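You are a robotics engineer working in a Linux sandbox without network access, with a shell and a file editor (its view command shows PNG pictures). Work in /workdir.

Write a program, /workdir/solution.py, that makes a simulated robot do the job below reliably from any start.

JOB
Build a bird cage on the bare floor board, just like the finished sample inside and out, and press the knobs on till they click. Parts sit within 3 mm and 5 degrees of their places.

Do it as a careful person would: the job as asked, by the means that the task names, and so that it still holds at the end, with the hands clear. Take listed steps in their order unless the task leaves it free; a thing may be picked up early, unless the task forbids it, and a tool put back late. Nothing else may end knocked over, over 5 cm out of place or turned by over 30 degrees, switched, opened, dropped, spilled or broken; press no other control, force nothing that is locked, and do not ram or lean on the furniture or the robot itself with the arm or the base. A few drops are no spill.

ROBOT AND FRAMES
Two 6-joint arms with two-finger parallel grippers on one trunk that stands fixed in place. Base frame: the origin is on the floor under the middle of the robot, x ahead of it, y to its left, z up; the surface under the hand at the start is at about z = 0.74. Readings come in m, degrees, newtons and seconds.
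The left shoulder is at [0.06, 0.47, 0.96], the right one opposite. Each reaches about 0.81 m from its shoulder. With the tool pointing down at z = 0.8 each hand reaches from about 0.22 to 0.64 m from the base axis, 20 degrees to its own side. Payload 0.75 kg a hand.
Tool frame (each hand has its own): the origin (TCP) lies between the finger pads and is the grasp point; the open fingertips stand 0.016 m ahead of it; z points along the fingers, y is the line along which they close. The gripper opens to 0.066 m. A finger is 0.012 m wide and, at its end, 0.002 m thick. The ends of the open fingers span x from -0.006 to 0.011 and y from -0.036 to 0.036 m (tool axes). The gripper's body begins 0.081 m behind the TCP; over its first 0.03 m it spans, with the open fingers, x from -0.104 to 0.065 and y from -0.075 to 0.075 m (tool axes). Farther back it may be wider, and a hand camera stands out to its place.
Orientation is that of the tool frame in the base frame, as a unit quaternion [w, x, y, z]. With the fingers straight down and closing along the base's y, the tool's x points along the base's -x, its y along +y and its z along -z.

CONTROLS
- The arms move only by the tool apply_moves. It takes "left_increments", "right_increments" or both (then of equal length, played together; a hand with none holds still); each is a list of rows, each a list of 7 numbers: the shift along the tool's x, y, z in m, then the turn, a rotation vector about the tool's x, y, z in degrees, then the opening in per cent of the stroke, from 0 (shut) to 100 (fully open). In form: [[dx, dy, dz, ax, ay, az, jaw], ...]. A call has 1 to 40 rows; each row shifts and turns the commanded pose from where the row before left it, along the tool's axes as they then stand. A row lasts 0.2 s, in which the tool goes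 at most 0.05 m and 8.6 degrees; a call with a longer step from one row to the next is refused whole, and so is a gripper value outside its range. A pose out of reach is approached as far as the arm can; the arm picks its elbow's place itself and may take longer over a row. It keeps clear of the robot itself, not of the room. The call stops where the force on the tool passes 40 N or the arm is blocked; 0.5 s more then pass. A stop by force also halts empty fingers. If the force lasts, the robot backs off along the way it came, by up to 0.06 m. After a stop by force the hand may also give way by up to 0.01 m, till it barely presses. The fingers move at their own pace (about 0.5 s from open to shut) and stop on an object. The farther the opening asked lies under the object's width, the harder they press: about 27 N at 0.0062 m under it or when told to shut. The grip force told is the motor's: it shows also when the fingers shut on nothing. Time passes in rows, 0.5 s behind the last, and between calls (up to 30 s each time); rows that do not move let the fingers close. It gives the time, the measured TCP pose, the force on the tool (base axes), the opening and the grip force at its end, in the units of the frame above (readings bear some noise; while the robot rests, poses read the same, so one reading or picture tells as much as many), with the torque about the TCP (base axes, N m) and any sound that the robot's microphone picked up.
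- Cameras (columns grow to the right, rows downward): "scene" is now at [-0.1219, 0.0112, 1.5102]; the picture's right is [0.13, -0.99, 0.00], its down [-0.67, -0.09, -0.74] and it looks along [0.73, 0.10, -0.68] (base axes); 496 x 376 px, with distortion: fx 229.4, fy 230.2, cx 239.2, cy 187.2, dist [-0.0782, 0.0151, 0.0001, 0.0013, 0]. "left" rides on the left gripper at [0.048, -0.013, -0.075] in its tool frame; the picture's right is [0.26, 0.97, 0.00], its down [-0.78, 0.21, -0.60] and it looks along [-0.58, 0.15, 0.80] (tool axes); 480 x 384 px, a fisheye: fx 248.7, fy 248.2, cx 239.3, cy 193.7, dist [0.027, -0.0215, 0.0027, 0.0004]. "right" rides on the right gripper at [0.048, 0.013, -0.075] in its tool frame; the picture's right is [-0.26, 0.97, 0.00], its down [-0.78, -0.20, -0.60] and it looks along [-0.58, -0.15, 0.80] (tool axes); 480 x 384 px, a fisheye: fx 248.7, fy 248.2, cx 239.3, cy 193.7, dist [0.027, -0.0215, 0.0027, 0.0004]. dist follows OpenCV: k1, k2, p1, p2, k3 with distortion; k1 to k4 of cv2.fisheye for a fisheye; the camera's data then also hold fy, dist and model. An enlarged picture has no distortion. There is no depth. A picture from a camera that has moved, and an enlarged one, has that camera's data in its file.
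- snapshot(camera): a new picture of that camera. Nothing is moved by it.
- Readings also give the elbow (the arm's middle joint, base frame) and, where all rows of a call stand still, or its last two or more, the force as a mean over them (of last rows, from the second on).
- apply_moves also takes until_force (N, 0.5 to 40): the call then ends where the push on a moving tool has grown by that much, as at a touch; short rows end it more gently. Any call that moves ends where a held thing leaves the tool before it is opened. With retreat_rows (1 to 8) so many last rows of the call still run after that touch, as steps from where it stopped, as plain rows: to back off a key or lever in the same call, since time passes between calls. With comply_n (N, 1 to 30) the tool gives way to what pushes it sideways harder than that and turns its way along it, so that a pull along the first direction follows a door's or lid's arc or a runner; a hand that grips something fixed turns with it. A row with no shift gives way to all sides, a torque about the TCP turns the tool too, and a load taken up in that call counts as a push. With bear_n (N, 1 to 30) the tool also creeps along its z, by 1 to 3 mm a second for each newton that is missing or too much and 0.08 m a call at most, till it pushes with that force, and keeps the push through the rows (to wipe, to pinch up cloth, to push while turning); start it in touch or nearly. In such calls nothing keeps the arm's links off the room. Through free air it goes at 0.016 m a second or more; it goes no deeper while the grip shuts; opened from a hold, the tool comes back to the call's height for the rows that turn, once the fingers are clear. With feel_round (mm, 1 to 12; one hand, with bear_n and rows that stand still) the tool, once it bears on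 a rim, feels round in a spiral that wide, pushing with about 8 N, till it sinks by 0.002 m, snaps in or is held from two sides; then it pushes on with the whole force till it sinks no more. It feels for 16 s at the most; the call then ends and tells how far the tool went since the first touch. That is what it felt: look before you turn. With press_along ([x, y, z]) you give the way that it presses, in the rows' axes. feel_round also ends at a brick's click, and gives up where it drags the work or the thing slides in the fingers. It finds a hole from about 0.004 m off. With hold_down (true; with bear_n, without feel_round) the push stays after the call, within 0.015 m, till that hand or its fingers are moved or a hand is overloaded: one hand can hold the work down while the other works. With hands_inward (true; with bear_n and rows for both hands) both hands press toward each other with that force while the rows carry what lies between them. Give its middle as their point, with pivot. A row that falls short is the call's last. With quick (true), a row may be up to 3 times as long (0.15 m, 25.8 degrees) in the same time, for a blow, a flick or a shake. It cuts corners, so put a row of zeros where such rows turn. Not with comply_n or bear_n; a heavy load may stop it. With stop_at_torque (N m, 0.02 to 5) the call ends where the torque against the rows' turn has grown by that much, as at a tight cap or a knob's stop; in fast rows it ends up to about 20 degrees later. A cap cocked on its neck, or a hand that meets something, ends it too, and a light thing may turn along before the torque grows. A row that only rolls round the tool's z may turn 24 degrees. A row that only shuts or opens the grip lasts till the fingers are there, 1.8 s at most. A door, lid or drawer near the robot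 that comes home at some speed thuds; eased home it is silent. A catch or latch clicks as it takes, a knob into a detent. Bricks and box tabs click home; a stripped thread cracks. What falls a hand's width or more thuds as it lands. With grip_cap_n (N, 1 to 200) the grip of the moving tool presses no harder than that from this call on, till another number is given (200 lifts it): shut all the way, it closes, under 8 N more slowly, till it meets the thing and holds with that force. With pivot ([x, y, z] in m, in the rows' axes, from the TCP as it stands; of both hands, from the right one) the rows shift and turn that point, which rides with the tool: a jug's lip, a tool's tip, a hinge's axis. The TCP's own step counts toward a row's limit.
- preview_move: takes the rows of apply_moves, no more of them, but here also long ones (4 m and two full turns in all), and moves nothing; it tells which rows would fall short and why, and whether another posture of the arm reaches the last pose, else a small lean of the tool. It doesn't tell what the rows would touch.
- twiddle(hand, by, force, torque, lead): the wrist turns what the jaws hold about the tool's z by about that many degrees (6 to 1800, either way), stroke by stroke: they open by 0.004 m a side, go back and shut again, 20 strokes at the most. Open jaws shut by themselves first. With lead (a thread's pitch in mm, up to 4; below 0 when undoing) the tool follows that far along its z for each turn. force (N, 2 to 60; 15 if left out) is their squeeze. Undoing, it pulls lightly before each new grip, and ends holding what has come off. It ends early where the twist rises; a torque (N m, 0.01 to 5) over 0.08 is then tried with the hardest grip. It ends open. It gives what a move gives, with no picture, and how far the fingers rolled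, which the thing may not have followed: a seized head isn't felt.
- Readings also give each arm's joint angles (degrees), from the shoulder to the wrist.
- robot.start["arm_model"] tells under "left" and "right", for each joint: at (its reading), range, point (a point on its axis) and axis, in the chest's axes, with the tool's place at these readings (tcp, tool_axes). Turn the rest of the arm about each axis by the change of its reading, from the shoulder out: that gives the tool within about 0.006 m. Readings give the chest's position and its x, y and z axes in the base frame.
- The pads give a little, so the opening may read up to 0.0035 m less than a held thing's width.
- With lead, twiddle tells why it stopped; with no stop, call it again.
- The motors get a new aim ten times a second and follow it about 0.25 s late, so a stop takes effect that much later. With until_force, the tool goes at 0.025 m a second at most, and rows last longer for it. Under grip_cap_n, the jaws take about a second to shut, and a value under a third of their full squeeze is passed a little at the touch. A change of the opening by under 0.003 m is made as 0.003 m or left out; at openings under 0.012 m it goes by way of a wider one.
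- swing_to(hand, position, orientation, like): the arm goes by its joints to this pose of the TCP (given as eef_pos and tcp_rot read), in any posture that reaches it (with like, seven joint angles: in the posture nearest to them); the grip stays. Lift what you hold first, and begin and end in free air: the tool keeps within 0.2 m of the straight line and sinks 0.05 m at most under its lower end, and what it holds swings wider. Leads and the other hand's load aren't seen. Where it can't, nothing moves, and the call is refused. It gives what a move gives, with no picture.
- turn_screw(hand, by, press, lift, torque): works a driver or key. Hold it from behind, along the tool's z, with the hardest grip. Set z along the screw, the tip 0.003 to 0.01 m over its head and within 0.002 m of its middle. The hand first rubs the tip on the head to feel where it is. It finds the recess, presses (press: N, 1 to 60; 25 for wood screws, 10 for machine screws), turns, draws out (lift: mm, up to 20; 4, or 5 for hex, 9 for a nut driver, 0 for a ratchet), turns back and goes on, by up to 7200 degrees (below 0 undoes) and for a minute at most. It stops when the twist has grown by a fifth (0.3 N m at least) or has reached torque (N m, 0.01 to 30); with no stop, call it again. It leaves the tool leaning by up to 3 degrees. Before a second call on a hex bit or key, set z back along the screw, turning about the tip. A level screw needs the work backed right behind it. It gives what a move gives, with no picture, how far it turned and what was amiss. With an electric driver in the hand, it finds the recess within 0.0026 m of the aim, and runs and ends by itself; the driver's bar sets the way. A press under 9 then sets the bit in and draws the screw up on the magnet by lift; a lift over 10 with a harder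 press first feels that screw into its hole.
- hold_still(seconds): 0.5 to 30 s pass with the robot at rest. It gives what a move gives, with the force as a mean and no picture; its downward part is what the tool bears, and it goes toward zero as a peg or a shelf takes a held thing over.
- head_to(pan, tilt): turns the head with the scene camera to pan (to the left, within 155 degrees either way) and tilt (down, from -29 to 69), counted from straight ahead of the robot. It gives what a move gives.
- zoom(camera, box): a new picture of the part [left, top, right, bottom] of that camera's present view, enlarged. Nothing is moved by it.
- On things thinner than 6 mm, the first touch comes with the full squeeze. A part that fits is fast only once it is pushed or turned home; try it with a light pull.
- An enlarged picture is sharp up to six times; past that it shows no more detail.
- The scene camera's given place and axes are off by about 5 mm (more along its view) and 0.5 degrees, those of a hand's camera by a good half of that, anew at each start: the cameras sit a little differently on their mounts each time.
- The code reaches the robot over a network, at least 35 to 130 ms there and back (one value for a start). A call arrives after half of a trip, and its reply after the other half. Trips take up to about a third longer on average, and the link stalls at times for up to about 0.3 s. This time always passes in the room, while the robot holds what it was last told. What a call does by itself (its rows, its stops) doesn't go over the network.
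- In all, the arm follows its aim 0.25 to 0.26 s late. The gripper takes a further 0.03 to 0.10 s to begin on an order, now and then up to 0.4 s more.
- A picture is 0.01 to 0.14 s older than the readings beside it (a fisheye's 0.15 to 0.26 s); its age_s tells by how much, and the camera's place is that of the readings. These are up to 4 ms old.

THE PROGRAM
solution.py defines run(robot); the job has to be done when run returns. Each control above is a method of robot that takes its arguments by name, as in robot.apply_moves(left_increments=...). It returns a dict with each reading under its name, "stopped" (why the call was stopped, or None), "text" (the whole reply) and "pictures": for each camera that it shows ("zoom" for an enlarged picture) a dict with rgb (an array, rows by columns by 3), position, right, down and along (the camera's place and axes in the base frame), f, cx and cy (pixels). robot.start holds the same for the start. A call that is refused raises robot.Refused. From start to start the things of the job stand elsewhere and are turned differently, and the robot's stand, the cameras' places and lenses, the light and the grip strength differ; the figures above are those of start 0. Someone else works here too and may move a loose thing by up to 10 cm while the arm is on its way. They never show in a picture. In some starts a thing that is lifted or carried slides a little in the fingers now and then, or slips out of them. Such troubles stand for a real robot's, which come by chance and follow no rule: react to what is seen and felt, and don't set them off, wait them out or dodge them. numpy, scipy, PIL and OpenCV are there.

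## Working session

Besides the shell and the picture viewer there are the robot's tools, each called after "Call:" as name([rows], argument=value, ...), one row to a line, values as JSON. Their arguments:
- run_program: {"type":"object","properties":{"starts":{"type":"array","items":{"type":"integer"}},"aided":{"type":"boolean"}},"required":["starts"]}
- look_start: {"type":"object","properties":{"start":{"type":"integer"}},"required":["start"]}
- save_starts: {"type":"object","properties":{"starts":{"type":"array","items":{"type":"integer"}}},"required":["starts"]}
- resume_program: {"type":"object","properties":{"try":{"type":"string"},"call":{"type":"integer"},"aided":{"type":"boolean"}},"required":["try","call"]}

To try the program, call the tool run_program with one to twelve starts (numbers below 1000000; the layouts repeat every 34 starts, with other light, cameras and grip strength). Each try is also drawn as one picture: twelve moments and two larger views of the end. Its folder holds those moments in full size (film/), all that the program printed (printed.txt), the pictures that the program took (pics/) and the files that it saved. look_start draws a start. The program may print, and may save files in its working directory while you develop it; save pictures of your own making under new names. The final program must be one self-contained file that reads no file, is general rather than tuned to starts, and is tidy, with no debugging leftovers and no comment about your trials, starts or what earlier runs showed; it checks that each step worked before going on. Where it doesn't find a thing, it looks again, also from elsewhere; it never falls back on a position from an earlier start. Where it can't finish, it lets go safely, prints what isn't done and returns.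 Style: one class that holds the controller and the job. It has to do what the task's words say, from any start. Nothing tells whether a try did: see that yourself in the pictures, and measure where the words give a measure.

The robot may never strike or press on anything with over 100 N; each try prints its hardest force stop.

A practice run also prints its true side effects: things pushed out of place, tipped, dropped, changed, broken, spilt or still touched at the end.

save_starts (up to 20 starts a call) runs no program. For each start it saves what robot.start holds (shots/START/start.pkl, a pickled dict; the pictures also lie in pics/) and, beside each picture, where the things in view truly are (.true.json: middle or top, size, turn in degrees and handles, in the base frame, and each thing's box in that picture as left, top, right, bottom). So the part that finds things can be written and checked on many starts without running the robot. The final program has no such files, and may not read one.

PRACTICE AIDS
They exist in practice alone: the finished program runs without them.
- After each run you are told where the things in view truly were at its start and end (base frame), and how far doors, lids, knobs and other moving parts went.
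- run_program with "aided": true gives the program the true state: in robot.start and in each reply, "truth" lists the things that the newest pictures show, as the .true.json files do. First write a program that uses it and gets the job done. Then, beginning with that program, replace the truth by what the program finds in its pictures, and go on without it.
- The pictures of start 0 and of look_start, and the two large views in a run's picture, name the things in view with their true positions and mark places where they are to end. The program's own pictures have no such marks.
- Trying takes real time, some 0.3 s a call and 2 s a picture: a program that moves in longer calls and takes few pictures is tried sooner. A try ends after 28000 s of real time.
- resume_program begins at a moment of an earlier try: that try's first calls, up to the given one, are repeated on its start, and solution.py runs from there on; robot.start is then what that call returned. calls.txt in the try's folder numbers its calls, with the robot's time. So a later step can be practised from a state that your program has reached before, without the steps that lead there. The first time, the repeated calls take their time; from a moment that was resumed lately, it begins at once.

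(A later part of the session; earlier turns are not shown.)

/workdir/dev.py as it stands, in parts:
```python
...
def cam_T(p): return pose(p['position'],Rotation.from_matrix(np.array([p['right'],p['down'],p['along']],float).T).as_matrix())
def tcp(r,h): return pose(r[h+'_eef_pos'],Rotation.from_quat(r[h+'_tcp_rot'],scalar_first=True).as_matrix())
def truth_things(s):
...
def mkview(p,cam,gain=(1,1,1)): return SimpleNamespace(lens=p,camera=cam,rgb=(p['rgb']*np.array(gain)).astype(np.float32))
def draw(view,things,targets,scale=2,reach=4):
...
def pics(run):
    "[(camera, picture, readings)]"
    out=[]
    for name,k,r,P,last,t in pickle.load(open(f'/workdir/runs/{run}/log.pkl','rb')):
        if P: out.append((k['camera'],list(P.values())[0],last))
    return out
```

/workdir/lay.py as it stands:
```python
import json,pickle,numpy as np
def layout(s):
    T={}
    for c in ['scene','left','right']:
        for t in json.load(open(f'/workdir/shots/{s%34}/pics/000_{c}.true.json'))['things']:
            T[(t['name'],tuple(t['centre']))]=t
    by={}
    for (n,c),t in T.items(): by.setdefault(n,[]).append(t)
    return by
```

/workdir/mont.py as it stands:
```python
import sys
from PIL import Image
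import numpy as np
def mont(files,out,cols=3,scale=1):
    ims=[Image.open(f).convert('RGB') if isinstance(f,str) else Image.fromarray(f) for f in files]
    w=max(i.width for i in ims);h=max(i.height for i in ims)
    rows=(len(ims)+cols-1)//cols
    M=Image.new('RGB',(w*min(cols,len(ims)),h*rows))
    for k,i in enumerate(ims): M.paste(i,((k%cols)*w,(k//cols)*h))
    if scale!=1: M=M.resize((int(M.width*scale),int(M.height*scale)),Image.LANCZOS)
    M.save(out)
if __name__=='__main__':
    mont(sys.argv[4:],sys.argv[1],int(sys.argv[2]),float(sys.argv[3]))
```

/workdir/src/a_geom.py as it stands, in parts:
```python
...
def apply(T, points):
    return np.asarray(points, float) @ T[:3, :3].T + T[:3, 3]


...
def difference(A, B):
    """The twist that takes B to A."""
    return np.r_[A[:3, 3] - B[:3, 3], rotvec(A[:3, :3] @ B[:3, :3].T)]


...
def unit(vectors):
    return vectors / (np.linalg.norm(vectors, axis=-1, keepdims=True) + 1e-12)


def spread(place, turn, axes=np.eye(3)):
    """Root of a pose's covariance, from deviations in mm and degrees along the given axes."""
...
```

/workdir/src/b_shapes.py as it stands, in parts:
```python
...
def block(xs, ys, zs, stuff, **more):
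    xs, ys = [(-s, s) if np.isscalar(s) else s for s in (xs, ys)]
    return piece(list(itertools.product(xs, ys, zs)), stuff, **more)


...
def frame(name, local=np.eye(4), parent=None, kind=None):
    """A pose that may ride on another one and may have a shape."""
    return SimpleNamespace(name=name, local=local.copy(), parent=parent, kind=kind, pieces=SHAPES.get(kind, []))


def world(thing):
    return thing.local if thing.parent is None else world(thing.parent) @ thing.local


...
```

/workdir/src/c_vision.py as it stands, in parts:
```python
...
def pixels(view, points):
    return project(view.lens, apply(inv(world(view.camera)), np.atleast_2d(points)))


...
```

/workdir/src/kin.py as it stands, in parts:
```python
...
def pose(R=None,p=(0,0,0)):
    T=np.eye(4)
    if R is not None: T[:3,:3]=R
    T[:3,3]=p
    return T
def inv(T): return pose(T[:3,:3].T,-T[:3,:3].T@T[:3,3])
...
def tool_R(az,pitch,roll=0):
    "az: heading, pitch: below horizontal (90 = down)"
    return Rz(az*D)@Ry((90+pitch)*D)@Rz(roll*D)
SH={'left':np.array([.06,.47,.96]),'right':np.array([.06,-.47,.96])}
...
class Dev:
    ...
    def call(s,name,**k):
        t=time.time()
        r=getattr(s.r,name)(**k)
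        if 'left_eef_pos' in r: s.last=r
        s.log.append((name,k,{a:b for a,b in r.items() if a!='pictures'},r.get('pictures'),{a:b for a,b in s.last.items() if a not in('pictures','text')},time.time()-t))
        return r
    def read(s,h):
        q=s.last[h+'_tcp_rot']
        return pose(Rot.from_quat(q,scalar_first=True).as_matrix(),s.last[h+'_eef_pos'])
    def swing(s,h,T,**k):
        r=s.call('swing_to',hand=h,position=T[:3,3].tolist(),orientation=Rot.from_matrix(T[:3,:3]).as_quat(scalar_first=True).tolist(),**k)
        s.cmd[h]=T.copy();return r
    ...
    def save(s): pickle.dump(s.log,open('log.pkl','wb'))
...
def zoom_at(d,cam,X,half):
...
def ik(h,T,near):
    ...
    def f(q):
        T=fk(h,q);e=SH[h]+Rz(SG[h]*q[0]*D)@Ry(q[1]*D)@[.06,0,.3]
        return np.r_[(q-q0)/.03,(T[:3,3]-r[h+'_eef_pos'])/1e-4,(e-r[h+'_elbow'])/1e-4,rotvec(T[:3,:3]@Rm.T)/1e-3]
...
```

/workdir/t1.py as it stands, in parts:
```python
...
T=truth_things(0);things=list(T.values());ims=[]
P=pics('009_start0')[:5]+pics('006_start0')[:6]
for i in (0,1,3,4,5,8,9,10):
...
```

View /workdir/v/m.png

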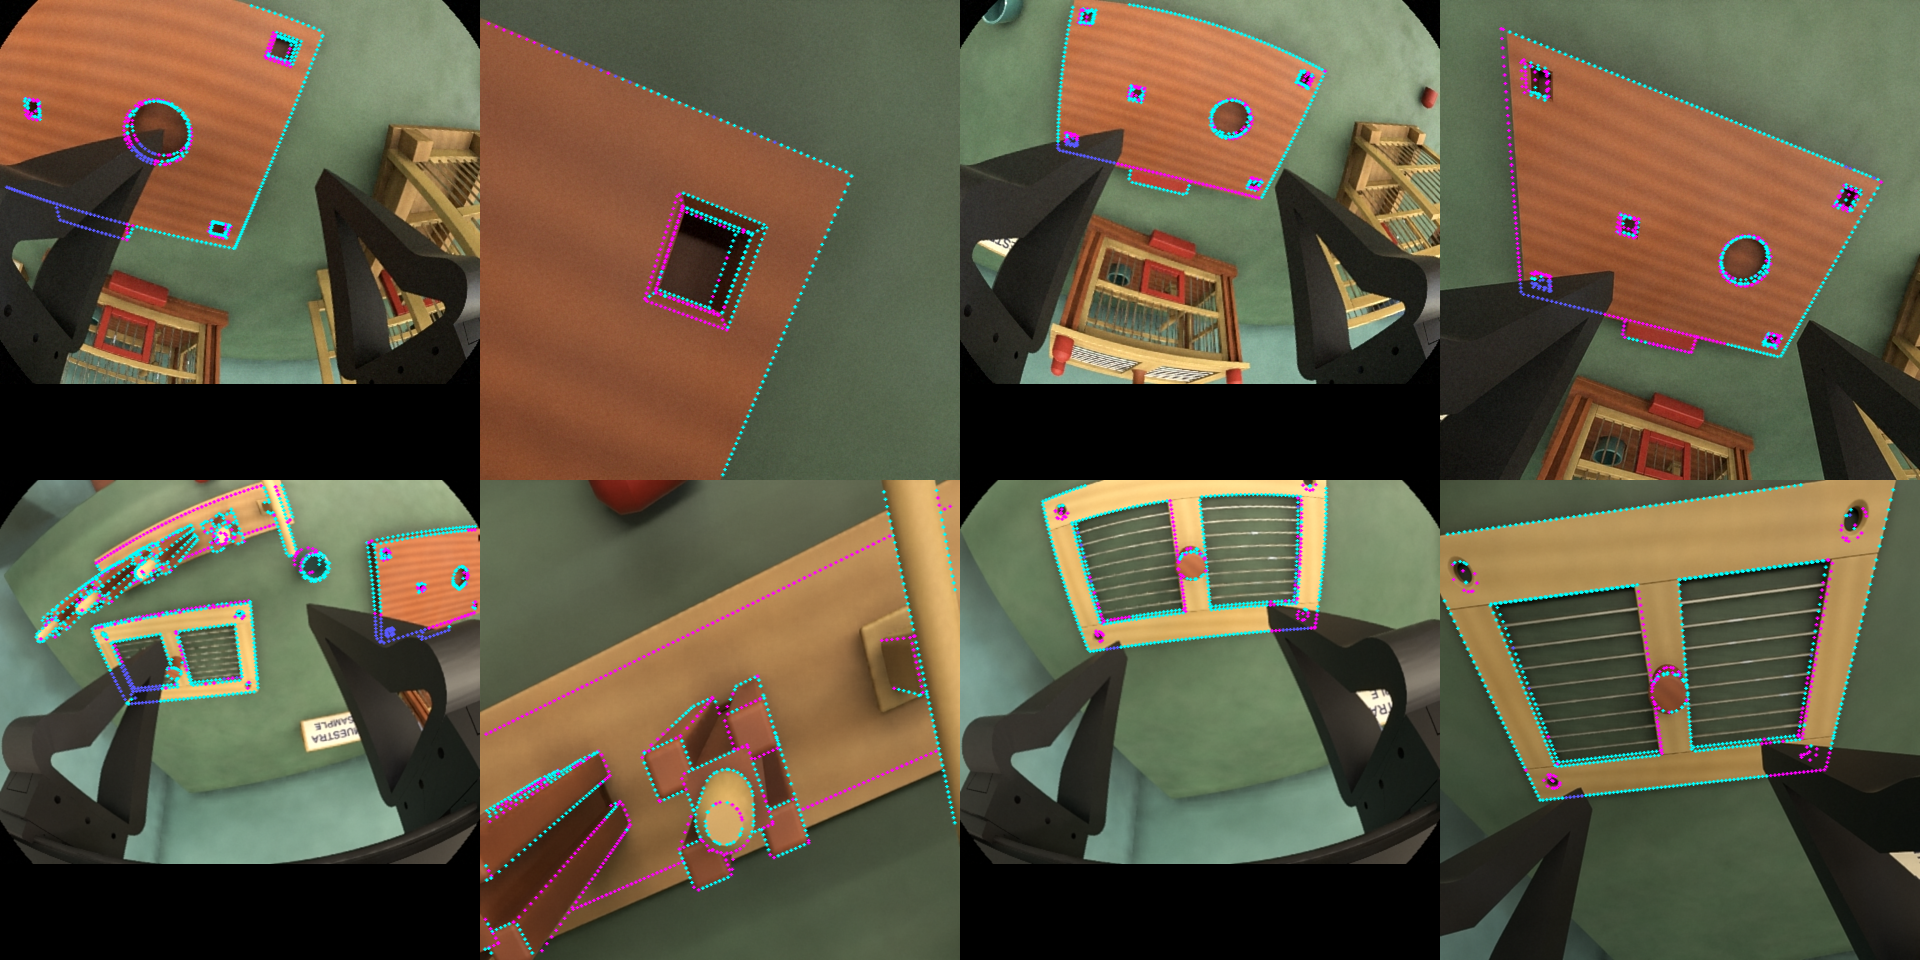

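```bash
cd /workdir; cat >> dev.py <<'E'
def ortho(view,T,xr,yr,res,grid=5):
    "picture of the plane z=0 of T; xr,yr in mm; res px/mm"
    xs=np.arange(xr[0],xr[1],1/res);ys=np.arange(yr[1],yr[0],-1/res);X,Y=np.meshgrid(xs,ys)
    uv=pixels(view,apply(T,np.c_[X.ravel(),Y.ravel(),0*X.ravel()]*MM)).reshape(*X.shape,2).astype(np.float32)
    im=cv2.remap(view.lens['rgb'],uv,None,cv2.INTER_CUBIC);ov=im.copy()
    for x in range(int(np.ceil(xr[0]/grid))*grid,int(xr[1]),grid):
        u=int(round((x-xr[0])*res));cv2.line(ov,(u,0),(u,im.shape[0]),(0,255,255),1);cv2.putText(im,str(x),(u+1,10),0,.35,(255,255,255))
    for y in range(int(np.ceil(yr[0]/grid))*grid,int(yr[1]),grid):
        u=int(round((yr[1]-y)*res));cv2.line(ov,(0,u),(im.shape[1],u),(0,255,255),1);cv2.putText(im,str(y),(0,u-1),0,.35,(255,255,255))
    return cv2.addWeighted(im,.75,ov,.25,0)
def edges1d(view,T,a,b,w=1.0,th=3):
    "positions (mm) of the edges along a->b in plane T"
    a=np.array(a,float);b=np.array(b,float);n=int(np.linalg.norm(b-a)/.05);t=np.linspace(0,1,n)[:,None];d=unit(b-a);m=np.array([-d[1],d[0]])
    pr=0
    for k in np.linspace(-w,w,9):
        p=a+(b-a)*t+k*m;uv=pixels(view,apply(T,np.c_[p,0*t]*MM))
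        pr=pr+cv2.remap(view.rgb,uv[None].astype(np.float32),None,cv2.INTER_CUBIC)[0]/9
    px=np.linalg.norm(uv[-1]-uv[0])/n
    g=np.linalg.norm(ndimage.gaussian_filter1d(pr,.7/px,axis=0,order=1),axis=1)/px
    i=np.flatnonzero((g[1:-1]>g[2:])&(g[1:-1]>=g[:-2])&(g[1:-1]>th))+1;k=np.argmax(np.abs(d))
    return ' '.join('%.2f(%d)'%(p[j,k]-w*m[k],g[j]) for j in i)
E
cat > t2.py <<'E'
exec(open('dev.py').read())
T=truth_things(0);things=list(T.values());ims=[]
B=T['board'];full=B.pieces
B.pieces=[block(125,83,(-20,0),BROWN)]
P=pics('009_start0');Q=pics('005_start0')
for grp in ([P[3],P[4]],[Q[0]],[Q[1]],[Q[2]]):
    c,p,r=grp[0];hand=frame('hand',tcp(r,c));cam=frame('cam',inv(tcp(r,c))@cam_T(p),hand)
    V=[mkview(g[1],cam) for g in grp]
    R=fit(V,things,[B],[(hand,spread(8,4))]);R=fit(V,things,[B],[(hand,spread(8,4))],False)
    e=difference(world(hand),tcp(r,c));print(e[:3]/MM,e[3:]/DEG,R.match)
    v=V[-1];W=world(B)
    for sx,sy in((1,1),(-1,1),(1,-1)):
        print(' x',edges1d(v,W,(sx*95,sy*67),(sx*130,sy*67),3),' y',edges1d(v,W,(sx*108,sy*55),(sx*108,sy*90),3))
    print(' mid',edges1d(v,W,(-60,0),(80,0),3));print(' y',edges1d(v,W,(-44,-12),(-44,12),3),'|',edges1d(v,W,(53,-28),(53,28),2))
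    ims.append(ortho(v,W,(-135,135),(-115,95),3.5,10))
mont(ims[:2],'v/m.png',2)
E
python3 t2.py
```

```text
[ 6.68  3.82 -7.77] [1.2  2.22 3.3 ] {'board': np.float64(0.7827586206896552)}
 x 103.21(70) 106.87(6) 109.17(9) 111.92(4) 114.63(56) 117.03(41) 126.65(25)  y 55.90(3) 58.45(11) 60.31(59) 68.87(13) 71.42(48) 73.13(57) 76.48(4) 82.84(33) 86.39(3)
 x -97.50(39) -103.41(4) -105.06(6) -106.32(4) -107.77(4) -109.82(58) -111.82(5) -121.69(37)  y 55.95(3) 58.71(10) 60.36(33) 61.51(3) 69.37(3) 70.02(3) 71.67(24) 72.37(7) 73.28(47) 74.88(3) 76.48(3) 82.94(37) 85.74(3)
 x 98.40(3) 100.96(52) 106.67(4) 109.42(5) 112.02(46) 114.28(28) 123.94(23)  y -56.05(3) -59.76(76) -65.46(6) -67.77(7) -70.87(65) -73.43(15) -77.33(3) -82.69(27)
 mid -47.20(47) -42.39(3) -34.79(40) 33.68(25) 38.19(6) 40.74(3) 59.09(4) 65.14(9) 68.50(10) 72.10(38) 74.20(29)
 y -10.10(4) -7.69(7) -5.99(60) 2.48(3) 6.09(57) 7.79(3) | -27.20(3) -25.20(3) -22.75(4) -21.09(4) -19.34(48) -17.14(6) -15.24(12) -12.74(7) -3.38(4) -0.08(4) 4.18(6) 6.88(5) 13.24(5) 16.49(13) 19.19(43) 23.95(5)
[11.    1.82 -1.75] [1.66 3.32 3.88] {'board': np.float64(0.9615384615384616)}
 x 101.91(68) 105.31(3) 110.12(26) 114.08(70) 125.69(30)  y 56.80(6) 60.71(62) 69.87(7) 73.13(78) 77.58(3) 83.09(42) 88.85(3)
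 x -101.66(62) -109.37(15) -113.83(76) -126.14(36)  y 59.66(40) 68.92(6) 72.78(68) 82.94(36) 88.80(3)
 x 100.16(52) 108.17(9) 112.37(56) 117.48(3) 123.09(22)  y -60.06(71) -64.81(9) -67.32(3) -70.77(56) -86.95(35)
 mid -50.30(51) -40.94(5) -37.79(59) -9.48(3) 31.98(32) 35.18(3) 44.34(4) 57.04(4) 60.74(5) 67.60(19) 71.35(60) 75.80(4)
 y -10.75(3) -6.04(55) -2.03(11) 2.33(6) 5.84(72) 9.29(8) | -24.40(5) -19.19(47) -14.74(10) -12.39(9) -5.68(4) 0.13(6) 7.98(8) 19.49(42) 24.80(8)
[ 2.13 -0.23 -1.48] [1.69 1.26 3.44] {'board': np.float64(0.6590909090909091)}
 x 101.21(70) 108.02(16) 112.93(52) 114.98(45) 125.19(28)  y 57.30(4) 62.36(58) 74.68(71) 78.53(5) 84.79(42) 86.80(22)
 x -101.26(64) -107.67(11) -113.03(73) -125.14(34)  y 58.00(5) 62.06(53) 74.18(57) 77.98(7) 84.34(36)
 x 98.91(3) 101.46(15) 108.77(8) 113.78(43) 124.14(24)  y -59.91(66) -65.46(8) -70.32(26) -73.73(15) -85.74(10)
 mid -50.30(36) -45.69(4) -38.04(55) -35.39(3) 31.38(28) 33.83(3) 39.04(4) 41.94(3) 60.14(7) 63.04(5) 66.40(11) 70.75(47)
 y -7.64(12) -4.53(68) -1.53(5) 1.08(10) 6.84(70) 10.35(4) | -26.45(3) -23.00(4) -20.94(4) -18.09(44) -11.74(9) -7.88(5) -2.08(3) 1.63(4) 9.48(7) 18.14(3) 21.09(39) 25.45(5)
[ 2.57 -2.13 -6.63] [1.28 0.75 3.14] {'board': np.float64(0.9203187250996016)}
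 x 97.35(46) 100.41(3) 101.81(4) 103.21(7) 108.62(41) 110.97(33) 116.08(87)  y 59.06(6) 60.86(34) 62.11(3) 72.12(20) 73.38(44) 75.73(3) 82.94(31) 85.04(18)
 x -100.41(4) -101.71(44) -107.42(9) -111.67(5) -113.48(53) -125.49(36) -127.40(14) -128.85(16)  y 57.45(41) 58.76(5) 59.96(4) 60.96(42) 62.81(7) 71.17(4) 72.22(29) 73.48(37) 77.08(4) 83.04(32) 85.19(12) 87.90(3)
 x 100.21(4) 101.66(4) 103.86(5) 111.32(3) 115.03(9) 116.88(9) 119.89(17)  y -59.21(22) -61.51(10) -71.12(4) -75.13(4) -77.53(3)
 mid -53.95(6) -51.90(41) -49.15(4) -41.94(3) -40.64(30) -39.59(25) 29.13(23) 30.33(3) 32.88(5) 52.44(3) 56.89(4) 60.39(6) 67.10(29) 69.10(30)
 y -6.64(4) -5.04(50) 0.03(3) 6.49(53) 10.35(3) | -22.04(5) -20.44(4) -17.74(37) -12.59(3) -10.48(6) -8.68(5) -6.43(4) 0.48(3) 2.28(3) 7.63(4) 9.43(4) 11.69(3) 12.69(3) 14.99(3) 16.49(3) 19.74(45) 21.14(4) 27.20(4)
```

```bash
cd /workdir; cat > e6.py <<'E'
def run(robot):
    d=Dev(robot);rng=np.random.default_rng(1)
    tr={}
    for t in robot.start['truth']: tr.setdefault(t['name'],[]).append(np.array(t['centre']))
    b=tr['cage floor board'][0]
    d.swing('left',pose(tool_R(0,90),[.3,.45,1.1]));d.swing('right',pose(tool_R(0,90),[.3,-.45,1.1]))
    d.call('snapshot',camera='scene')
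    for X in (b,tr['cage post'][1],tr['cage door wall'][0],tr['cage roof'][0]): zoom_at(d,'scene',X,50)
    for h in ('left','right'):
        others=[b,tr['cage door wall'][0]] if h=='left' else [b,tr['cage post'][1],tr['cage roof'][0]]
        n=0
        while n<22:
            X=others[n%len(others)];rad=np.degrees(np.arctan2(*(X-SH[h])[1::-1]))
            az=rad+rng.uniform(-70,70);pitch=rng.uniform(35,95);R=tool_R(az,pitch,rng.uniform(-25,25))
            look=R@[-.45,0,.89]
            if look[2]>-.3: continue
            z=rng.uniform(.99,1.06);p=X+look*(z-X[2])/look[2]+np.r_[rng.uniform(-.05,.05,2),0]
            T=pose(R,p);q0=np.array(d.last[h+'_joint angles'])[[0,1,3,4,5,6]];q=ik(h,T,np.array([30,0,90,0,60,0]))
            if q is None or q[2]<30 or q[2]>135 or abs(q[4])>110 or abs(q[3])>90 or abs(q[5])>150 or p[0]<.22 or abs(p[1])>.6: continue
            d.swing(h,T,like=[q[0],q[1],0,*q[2:]]);d.call('hold_still',seconds=.5);d.call('snapshot',camera=h);zoom_at(d,h,X,85);n+=1
        d.swing(h,pose(tool_R(0,90),[.3,SH[h][1],1.1]))
    d.swing('left',pose(tool_R(-90,10),[.35,.05,1.05]))
    for roll in (0,90):
        d.swing('right',pose(tool_R(0,90,roll),[.35,-.17,1.02]))
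        d.call('snapshot',camera='left');zoom_at(d,'scene',[.35,-.17,1.08],60)
    d.save()
E
cat src/kin.py e6.py > solution.py
```

```text
(no output)
```

Call:
run_program(starts=[0,5,17], aided=true)

```text
start 0: the program ran to its end; ended at 148 s after 192 calls; force stops 0; side effects: none; picture: runs/010_start0/film.png
truly, at the start (base frame, m): cage floor board middle [0.523, 0.126, 0.75], turned 91.0 degrees; cage post middle [0.352, -0.177, 0.84], turned -89.0 degrees; cage post middle [0.353, -0.227, 0.84], turned -89.0 degrees; cage post middle [0.354, -0.277, 0.84], turned -89.0 degrees; cage post middle [0.355, -0.327, 0.84], turned -89.0 degrees; short cage wall middle [0.458, 0.393, 0.822], turned -68.0 degrees; short cage wall middle [0.523, 0.42, 0.822], turned -68.0 degrees; cage door wall middle [0.587, 0.446, 0.822], turned -68.0 degrees; long cage wall middle [0.652, 0.472, 0.822], turned -68.0 degrees; bird perch middle [0.351, -0.127, 0.788], turned -89.0 degrees; seed cup middle [0.439, -0.093, 0.756], turned -95.0 degrees; cage roof middle [0.523, -0.326, 0.76], turned 77.0 degrees; corner knob middle [0.281, 0.193, 0.75], turned -108.0 degrees; corner knob middle [0.262, -0.024, 0.75], turned -94.0 degrees; corner knob middle [0.373, 0.426, 0.75], turned 6.0 degrees; corner knob middle [0.289, -0.181, 0.75], turned -85.0 degrees
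truly, at the end (base frame, m): cage floor board middle [0.523, 0.126, 0.75], turned 91.0 degrees; cage post middle [0.352, -0.177, 0.84], turned -89.0 degrees; cage post middle [0.353, -0.227, 0.84], turned -89.0 degrees; cage post middle [0.354, -0.277, 0.84], turned -89.0 degrees; cage post middle [0.355, -0.327, 0.84], turned -89.0 degrees; short cage wall middle [0.458, 0.393, 0.822], turned -68.0 degrees; short cage wall middle [0.523, 0.42, 0.822], turned -68.0 degrees; cage door wall middle [0.587, 0.446, 0.822], turned -68.0 degrees; long cage wall middle [0.652, 0.472, 0.822], turned -68.0 degrees; bird perch middle [0.351, -0.127, 0.788], turned -89.0 degrees; seed cup middle [0.439, -0.093, 0.756], turned -95.0 degrees; cage roof middle [0.523, -0.326, 0.76], turned 77.0 degrees; corner knob middle [0.281, 0.193, 0.75], turned -108.0 degrees; corner knob middle [0.262, -0.024, 0.75], turned -94.0 degrees; corner knob middle [0.373, 0.426, 0.75], turned 6.0 degrees; corner knob middle [0.289, -0.181, 0.75], turned -85.0 degrees

start 5: the program ran to its end; ended at 155 s after 192 calls; force stops 0; side effects: none; picture: runs/010_start5/film.png
truly, at the start (base frame, m): cage floor board middle [0.478, -0.082, 0.75], turned -88.0 degrees; cage post middle [0.324, -0.339, 0.84], turned -96.0 degrees; cage post middle [0.319, -0.389, 0.84], turned -96.0 degrees; cage post middle [0.314, -0.439, 0.84], turned -96.0 degrees; cage post middle [0.309, -0.488, 0.84], turned -96.0 degrees; short cage wall middle [0.42, 0.226, 0.822], turned -84.0 degrees; short cage wall middle [0.489, 0.233, 0.822], turned -84.0 degrees; cage door wall middle [0.559, 0.24, 0.822], turned -84.0 degrees; long cage wall middle [0.629, 0.247, 0.822], turned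 -84.0 degrees; bird perch middle [0.329, -0.289, 0.788], turned -96.0 degrees; seed cup middle [0.445, -0.408, 0.756], turned 150.0 degrees; cage roof middle [0.601, -0.403, 0.76], turned -91.0 degrees; corner knob middle [0.336, 0.008, 0.75], turned 119.0 degrees; corner knob middle [0.28, 0.109, 0.75], turned 152.0 degrees; corner knob middle [0.305, -0.101, 0.75], turned -80.0 degrees; corner knob middle [0.642, -0.1, 0.75], turned -47.0 degrees
truly, at the end (base frame, m): cage floor board middle [0.478, -0.082, 0.75], turned -88.0 degrees; cage post middle [0.324, -0.339, 0.84], turned -96.0 degrees; cage post middle [0.319, -0.389, 0.84], turned -96.0 degrees; cage post middle [0.314, -0.439, 0.84], turned -96.0 degrees; cage post middle [0.309, -0.488, 0.84], turned -96.0 degrees; short cage wall middle [0.42, 0.226, 0.822], turned -84.0 degrees; short cage wall middle [0.489, 0.233, 0.822], turned -84.0 degrees; cage door wall middle [0.559, 0.24, 0.822], turned -84.0 degrees; long cage wall middle [0.629, 0.247, 0.822], turned -84.0 degrees; bird perch middle [0.329, -0.289, 0.788], turned -96.0 degrees; seed cup middle [0.445, -0.408, 0.756], turned 150.0 degrees; cage roof middle [0.601, -0.403, 0.76], turned -91.0 degrees; corner knob middle [0.336, 0.008, 0.75], turned 119.0 degrees; corner knob middle [0.28, 0.109, 0.75], turned 152.0 degrees; corner knob middle [0.305, -0.101, 0.75], turned -80.0 degrees; corner knob middle [0.642, -0.1, 0.75], turned -47.0 degrees

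start 17: the program ran to its end; ended at 170 s after 192 calls; force stops 0; side effects: none; picture: runs/010_start17/film.png
truly, at the start (base frame, m): cage floor board middle [0.537, 0.082, 0.75], turned 176.0 degrees; cage post middle [0.4, -0.205, 0.84], turned -90.0 degrees; cage post middle [0.4, -0.255, 0.84], turned -90.0 degrees; cage post middle [0.4, -0.305, 0.84], turned -90.0 degrees; cage post middle [0.4, -0.355, 0.84], turned -90.0 degrees; short cage wall middle [0.428, 0.45, 0.822], turned -120.0 degrees; short cage wall middle [0.488, 0.415, 0.822], turned -120.0 degrees; cage door wall middle [0.549, 0.381, 0.822], turned -120.0 degrees; long cage wall middle [0.61, 0.346, 0.822], turned -120.0 degrees; bird perch middle [0.4, -0.155, 0.788], turned -90.0 degrees; seed cup middle [0.355, 0.019, 0.756], turned -82.0 degrees; cage roof middle [0.662, -0.323, 0.76], turned 85.0 degrees; corner knob middle [0.336, 0.363, 0.75], turned -28.0 degrees; corner knob middle [0.377, -0.069, 0.75], turned -154.0 degrees; corner knob middle [0.574, -0.055, 0.75], turned 87.0 degrees; corner knob middle [0.329, -0.269, 0.75], turned -65.0 degrees
truly, at the end (base frame, m): cage floor board middle [0.537, 0.082, 0.75], turned 176.0 degrees; cage post middle [0.4, -0.205, 0.84], turned -90.0 degrees; cage post middle [0.4, -0.255, 0.84], turned -90.0 degrees; cage post middle [0.4, -0.305, 0.84], turned -90.0 degrees; cage post middle [0.4, -0.355, 0.84], turned -90.0 degrees; short cage wall middle [0.428, 0.45, 0.822], turned -120.0 degrees; short cage wall middle [0.488, 0.415, 0.822], turned -120.0 degrees; cage door wall middle [0.549, 0.381, 0.822], turned -120.0 degrees; long cage wall middle [0.61, 0.346, 0.822], turned -120.0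 degrees; bird perch middle [0.4, -0.155, 0.788], turned -90.0 degrees; seed cup middle [0.355, 0.019, 0.756], turned -82.0 degrees; cage roof middle [0.662, -0.323, 0.76], turned 85.0 degrees; corner knob middle [0.336, 0.363, 0.75], turned -28.0 degrees; corner knob middle [0.377, -0.069, 0.75], turned -154.0 degrees; corner knob middle [0.574, -0.055, 0.75], turned 87.0 degrees; corner knob middle [0.329, -0.269, 0.75], turned -65.0 degrees
```

```bash
ls /workdir/runs
```

```text
002_start1
004_start0
005_start0
006_start0
007_start0
008_start0
009_start0
010_start0
010_start17
010_start5
```

```bash
cd /workdir; cat > t3.py <<'E'
exec(open('dev.py').read())
out={}
for s in (0,5,17):
    T=truth_things(s);things=list(T.values());P=pics(f'010_start{s}');ims=[];res=[]
    tg=[t for t in things if 'knob' not in t.name and 'rack' not in t.name]
    cam=frame('cam',cam_T(P[0][1]));V=[mkview(p[1],cam) for p in P[:5]]
    R=fit(V[:1],things,tg,[(cam,spread(5,.5))]);R=fit(V,things,tg,[(cam,spread(3,.3))]);e=difference(world(cam),cam_T(P[0][1]));print('scene',e[:3]/MM,e[3:]/DEG)
    res.append(('scene',world(cam),[p[1] for p in P[:5]],None));ims+=[draw(v,things,things,1) for v in V[1:]]
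    for i in range(5,93,2):
        c,p,r=P[i];hand=frame('hand',tcp(r,c));cam=frame('cam',inv(tcp(r,c))@cam_T(p),hand);V=[mkview(P[i][1],cam),mkview(P[i+1][1],cam)]
        hand.local=cam_T(p)@inv(cam.local)
        R=fit(V[:1],things,tg,[(hand,spread(6,3))]);R=fit(V,things,tg,[(hand,spread(2,.5))])
        e=difference(world(hand),tcp(r,c));m=sum(R.match[k]*R.count[k] for k in R.match)/sum(R.count.values())
        if s==0: print(c,'%.2f'%m,np.round(r[c+'_joint angles']).astype(int)[[0,1,3,4,5,6]],e[:3]/MM,e[3:]/DEG,'tool',tcp(r,c)[:3,:3].T@e[3:]/DEG)
        res.append((c,world(cam),[P[i][1],P[i+1][1]],r,m))
        if i in(7,11,51,53): ims+=[draw(v,things,things,1) for v in V]
    out[s]=res
    print([round(r[4],2) for r in res[1:]])
    if s==0: mont(ims,'v/m.png',4)
pickle.dump(out,open('tour.pkl','wb'))
E
python3 t3.py | sed 's/np.float64//g'
```

```text
scene [ 0.47 -4.55 -0.86] [ 0.08  0.26 -0.16]
left 0.70 [45 18 68  0 97 28] [ 2.54  0.97 -3.46] [1.6  0.14 3.19] tool [-1.33  0.68 -3.25]
left 0.71 [ 43   9  99 -31  74  93] [ 6.15  1.26 -1.15] [ 0.48 -1.38  3.03] tool [-1.07 -1.22 -2.95]
left 0.70 [ 32   0  99   3  75 -20] [ 1.18  0.8  -3.67] [1.15 1.14 2.89] tool [-0.17  1.54 -2.92]
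left 0.75 [ 20  14  84 -11  82  81] [ 2.56  0.5  -2.28] [1.26 0.05 3.32] tool [-1.3  -0.98 -3.15]
left 0.72 [ 61   1 105 -17  68  48] [ 6.32  1.42 -2.2 ] [ 0.3  -0.22  2.94] tool [-1.14  0.26 -2.72]
left 0.75 [ -6 -15 122   4  50 -22] [ 1.49 -2.34 -5.08] [-0.57  1.4   2.3 ] tool [-0.04  1.43 -2.35]
left 0.73 [54 20 74 -2 86 70] [ 4.67 -0.64 -3.05] [ 1.59 -0.07  3.36] tool [-1.62 -0.42 -3.32]
left 0.76 [ 9 18 78 -3 81 48] [ 1.04 -0.98 -3.27] [1.14 0.78 3.15] tool [-1.56 -0.08 -3.07]
left 0.65 [48 33 53 -2 94 49] [ 2.47  1.38 -3.73] [ 1.29 -0.02  3.25] tool [-1.34  0.02 -3.22]
left 0.71 [ 22  -3  98 -12  77  56] [ 2.9   0.3  -2.82] [0.79 0.16 3.28] tool [-1.56 -0.27 -2.98]
left 0.73 [ 11 -35 125  17  76 -34] [ 1.1  -2.07 -5.05] [0.49 2.2  2.43] tool [ 0.17  1.65 -2.88]
left 0.78 [ -9  -5 104   6  68 -22] [ 0.31 -2.42 -4.15] [-0.04  1.6   2.61] tool [-0.29  1.52 -2.64]
left 0.74 [ 70  -3 101 -18  77  52] [ 7.08  0.51 -1.76] [ 0.21 -0.41  3.18] tool [-1.27  0.1  -2.96]
left 0.75 [ 48   5  88 -23  85 102] [ 6.15  1.46 -1.65] [ 0.56 -0.93  3.43] tool [-0.92 -1.35 -3.21]
left 0.76 [ 46 -11 114  -6  67  28] [ 4.1   0.16 -3.09] [0.81 0.54 3.07] tool [-1.21  0.82 -2.87]
left 0.81 [ -3  34  51  -3 100 -60] [-1.67 -1.86 -2.86] [1.26 1.36 3.48] tool [ 0.75  1.67 -3.49]
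left 0.72 [ 23 -24 125  14  59 -11] [ 2.17 -1.62 -5.25] [0.39 2.03 2.28] tool [-0.3   1.54 -2.65]
left 0.78 [ 64  -3 101 -28  87 113] [ 7.46  1.24 -0.78] [ 0.26 -1.46  3.22] tool [-0.68 -1.54 -3.13]
left 0.69 [ 36  -2 101   3  73   3] [ 2.37  0.24 -4.16] [1.12 1.06 2.88] tool [-0.8   1.31 -2.88]
left 0.72 [ 23  21  73 -10  84  66] [ 2.84 -0.29 -2.93] [1.23 0.04 3.41] tool [-1.53 -0.68 -3.22]
left 0.77 [ -7  -1 100  24  84 -77] [-2.57 -2.95 -3.65] [0.72 2.87 2.11] tool [ 1.32  1.38 -3.09]
left 0.82 [ 25  38  37  -7 106  75] [ 1.63 -0.08 -3.51] [1.35 0.14 3.64] tool [-1.36 -0.83 -3.55]
right 0.67 [ 27  33  52  13  83 -69] [-2.77  1.54  5.65] [ 1.08 -0.35 -5.47] tool [ 1.99 -0.48  5.2 ]
right 0.63 [  14   -1  104   10   78 -101] [-1.47 -1.14  4.88] [-0.16 -1.12 -5.4 ] tool [1.91 0.58 5.14]
right 0.73 [ -7  -3 101   7  81 -48] [-0.76 -0.94  6.78] [-0.05 -1.39 -5.14] tool [ 1.46 -1.39  4.93]
right 0.71 [ -30  -10  111   28   91 -100] [-4.3  -5.52  2.55] [-0.41  1.26 -5.58] tool [1.87 0.19 5.42]
right 0.73 [ 50 -10 111   4  82  36] [-3.64  9.11  4.75] [ 0.81 -2.09 -5.29] tool [-0.72 -2.33  5.2 ]
right 0.70 [ 66  -4 108 -20  75 101] [-6.38 11.95  5.21] [ 3.06 -2.13 -3.76] tool [-2.26 -0.61  4.74]
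right 0.72 [ 43  -3 109   7  50 -14] [-5.99  4.51  6.53] [ 2.51 -0.15 -4.82] tool [ 0.83 -2.19  4.91]
right 0.65 [  -7    0  106   23   82 -119] [-2.37 -4.9   2.87] [-0.9   0.32 -5.56] tool [1.7  1.06 5.28]
right 0.77 [ -50  -35  128   25   86 -109] [-6.51 -7.9   2.56] [ 0.83 -0.02 -5.33] tool [1.7  0.18 5.12]
right 0.73 [ 25 -14 123  28  52 -50] [-3.96 -0.51  5.51] [ 1.15  0.46 -5.37] tool [ 1.89 -1.31  5.01]
right 0.73 [ 28  -8 101   3  84 -46] [-3.24  3.81  5.67] [ 0.89 -1.65 -5.28] tool [ 1.71 -1.33  5.16]
right 0.69 [ 10 -44 128   1  80 -10] [-2.98  2.97  7.88] [ 1.67 -2.12 -5.12] tool [ 0.62 -2.43  5.22]
right 0.72 [ 14   1  98  26  70 -74] [-3.58 -1.16  4.52] [ 0.63  0.43 -5.62] tool [ 2.15 -0.49  5.23]
right 0.76 [ 34 -21 118   0  77   6] [-3.52  6.49  6.49] [ 1.35 -1.92 -4.99] tool [ 0.27 -2.39  4.97]
right 0.74 [28 -3 98  0 86 40] [-0.74  7.75  5.5 ] [ 0.5  -2.54 -5.15] tool [-1.07 -2.33  5.16]
right 0.72 [52 19 71 -3 77  3] [-6.14  7.7   4.55] [ 2.38 -1.26 -4.93] tool [ 0.42 -2.43  5.04]
right 0.73 [ 25  -1  97   1  85 -65] [-2.61  2.66  5.82] [ 0.54 -1.99 -5.11] tool [ 2.01 -0.64  5.09]
right 0.67 [ -24    5   99   25   75 -105] [-3.95 -6.13  4.9 ] [ 0.28  0.38 -5.32] tool [1.73 0.38 5.04]
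right 0.68 [ 32   5  97  13  58 -46] [-5.26  2.9   5.54] [ 1.87 -0.41 -5.19] tool [ 1.89 -1.44  4.99]
right 0.74 [ 39  -9 105   0  86 -14] [-3.84  6.8   5.02] [ 1.   -2.16 -5.18] tool [ 1.02 -2.13  5.19]
right 0.81 [ 58 -34 126 -20  79  56] [-6.48 12.02  6.59] [ 3.21 -2.14 -3.9 ] tool [-1.42 -2.05  4.9 ]
right 0.74 [ 68  -7 105 -14  62  20] [-9.82  8.28  5.19] [ 3.51 -0.12 -3.94] tool [-0.28 -2.3   4.75]
[(0.7), (0.71), (0.7), (0.75), (0.72), (0.75), (0.73), (0.76), (0.65), (0.71), (0.73), (0.78), (0.74), (0.75), (0.76), (0.81), (0.72), (0.78), (0.69), (0.72), (0.77), (0.82), (0.67), (0.63), (0.73), (0.71), (0.73), (0.7), (0.72), (0.65), (0.77), (0.73), (0.73), (0.69), (0.72), (0.76), (0.74), (0.72), (0.73), (0.67), (0.68), (0.74), (0.81), (0.74)]
scene [ 4.01 -2.91 -5.95] [-0.12 -0.54 -0.29]
[(0.63), (0.66), (0.64), (0.69), (0.65), (0.66), (0.71), (0.69), (0.63), (0.73), (0.61), (0.66), (0.74), (0.64), (0.61), (0.68), (0.66), (0.72), (0.63), (0.72), (0.63), (0.62), (0.37), (0.68), (0.45), (0.38), (0.62), (0.48), (0.62), (0.64), (0.71), (0.32), (0.55), (0.45), (0.35), (0.58), (0.7), (0.41), (0.6), (0.68), (0.54), (0.47), (0.55), (0.56)]
scene [ 2.56 -1.56  2.92] [-0.15 -0.11  0.08]
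[(0.58), (0.76), (0.56), (0.72), (0.6), (0.67), (0.59), (0.76), (0.69), (0.75), (0.63), (0.71), (0.66), (0.76), (0.72), (0.74), (0.61), (0.75), (0.61), (0.71), (0.64), (0.69), (0.62), (0.62), (0.69), (0.63), (0.7), (0.64), (0.64), (0.56), (0.79), (0.66), (0.72), (0.7), (0.65), (0.71), (0.76), (0.71), (0.76), (0.7), (0.65), (0.75), (0.65), (0.55)]
```

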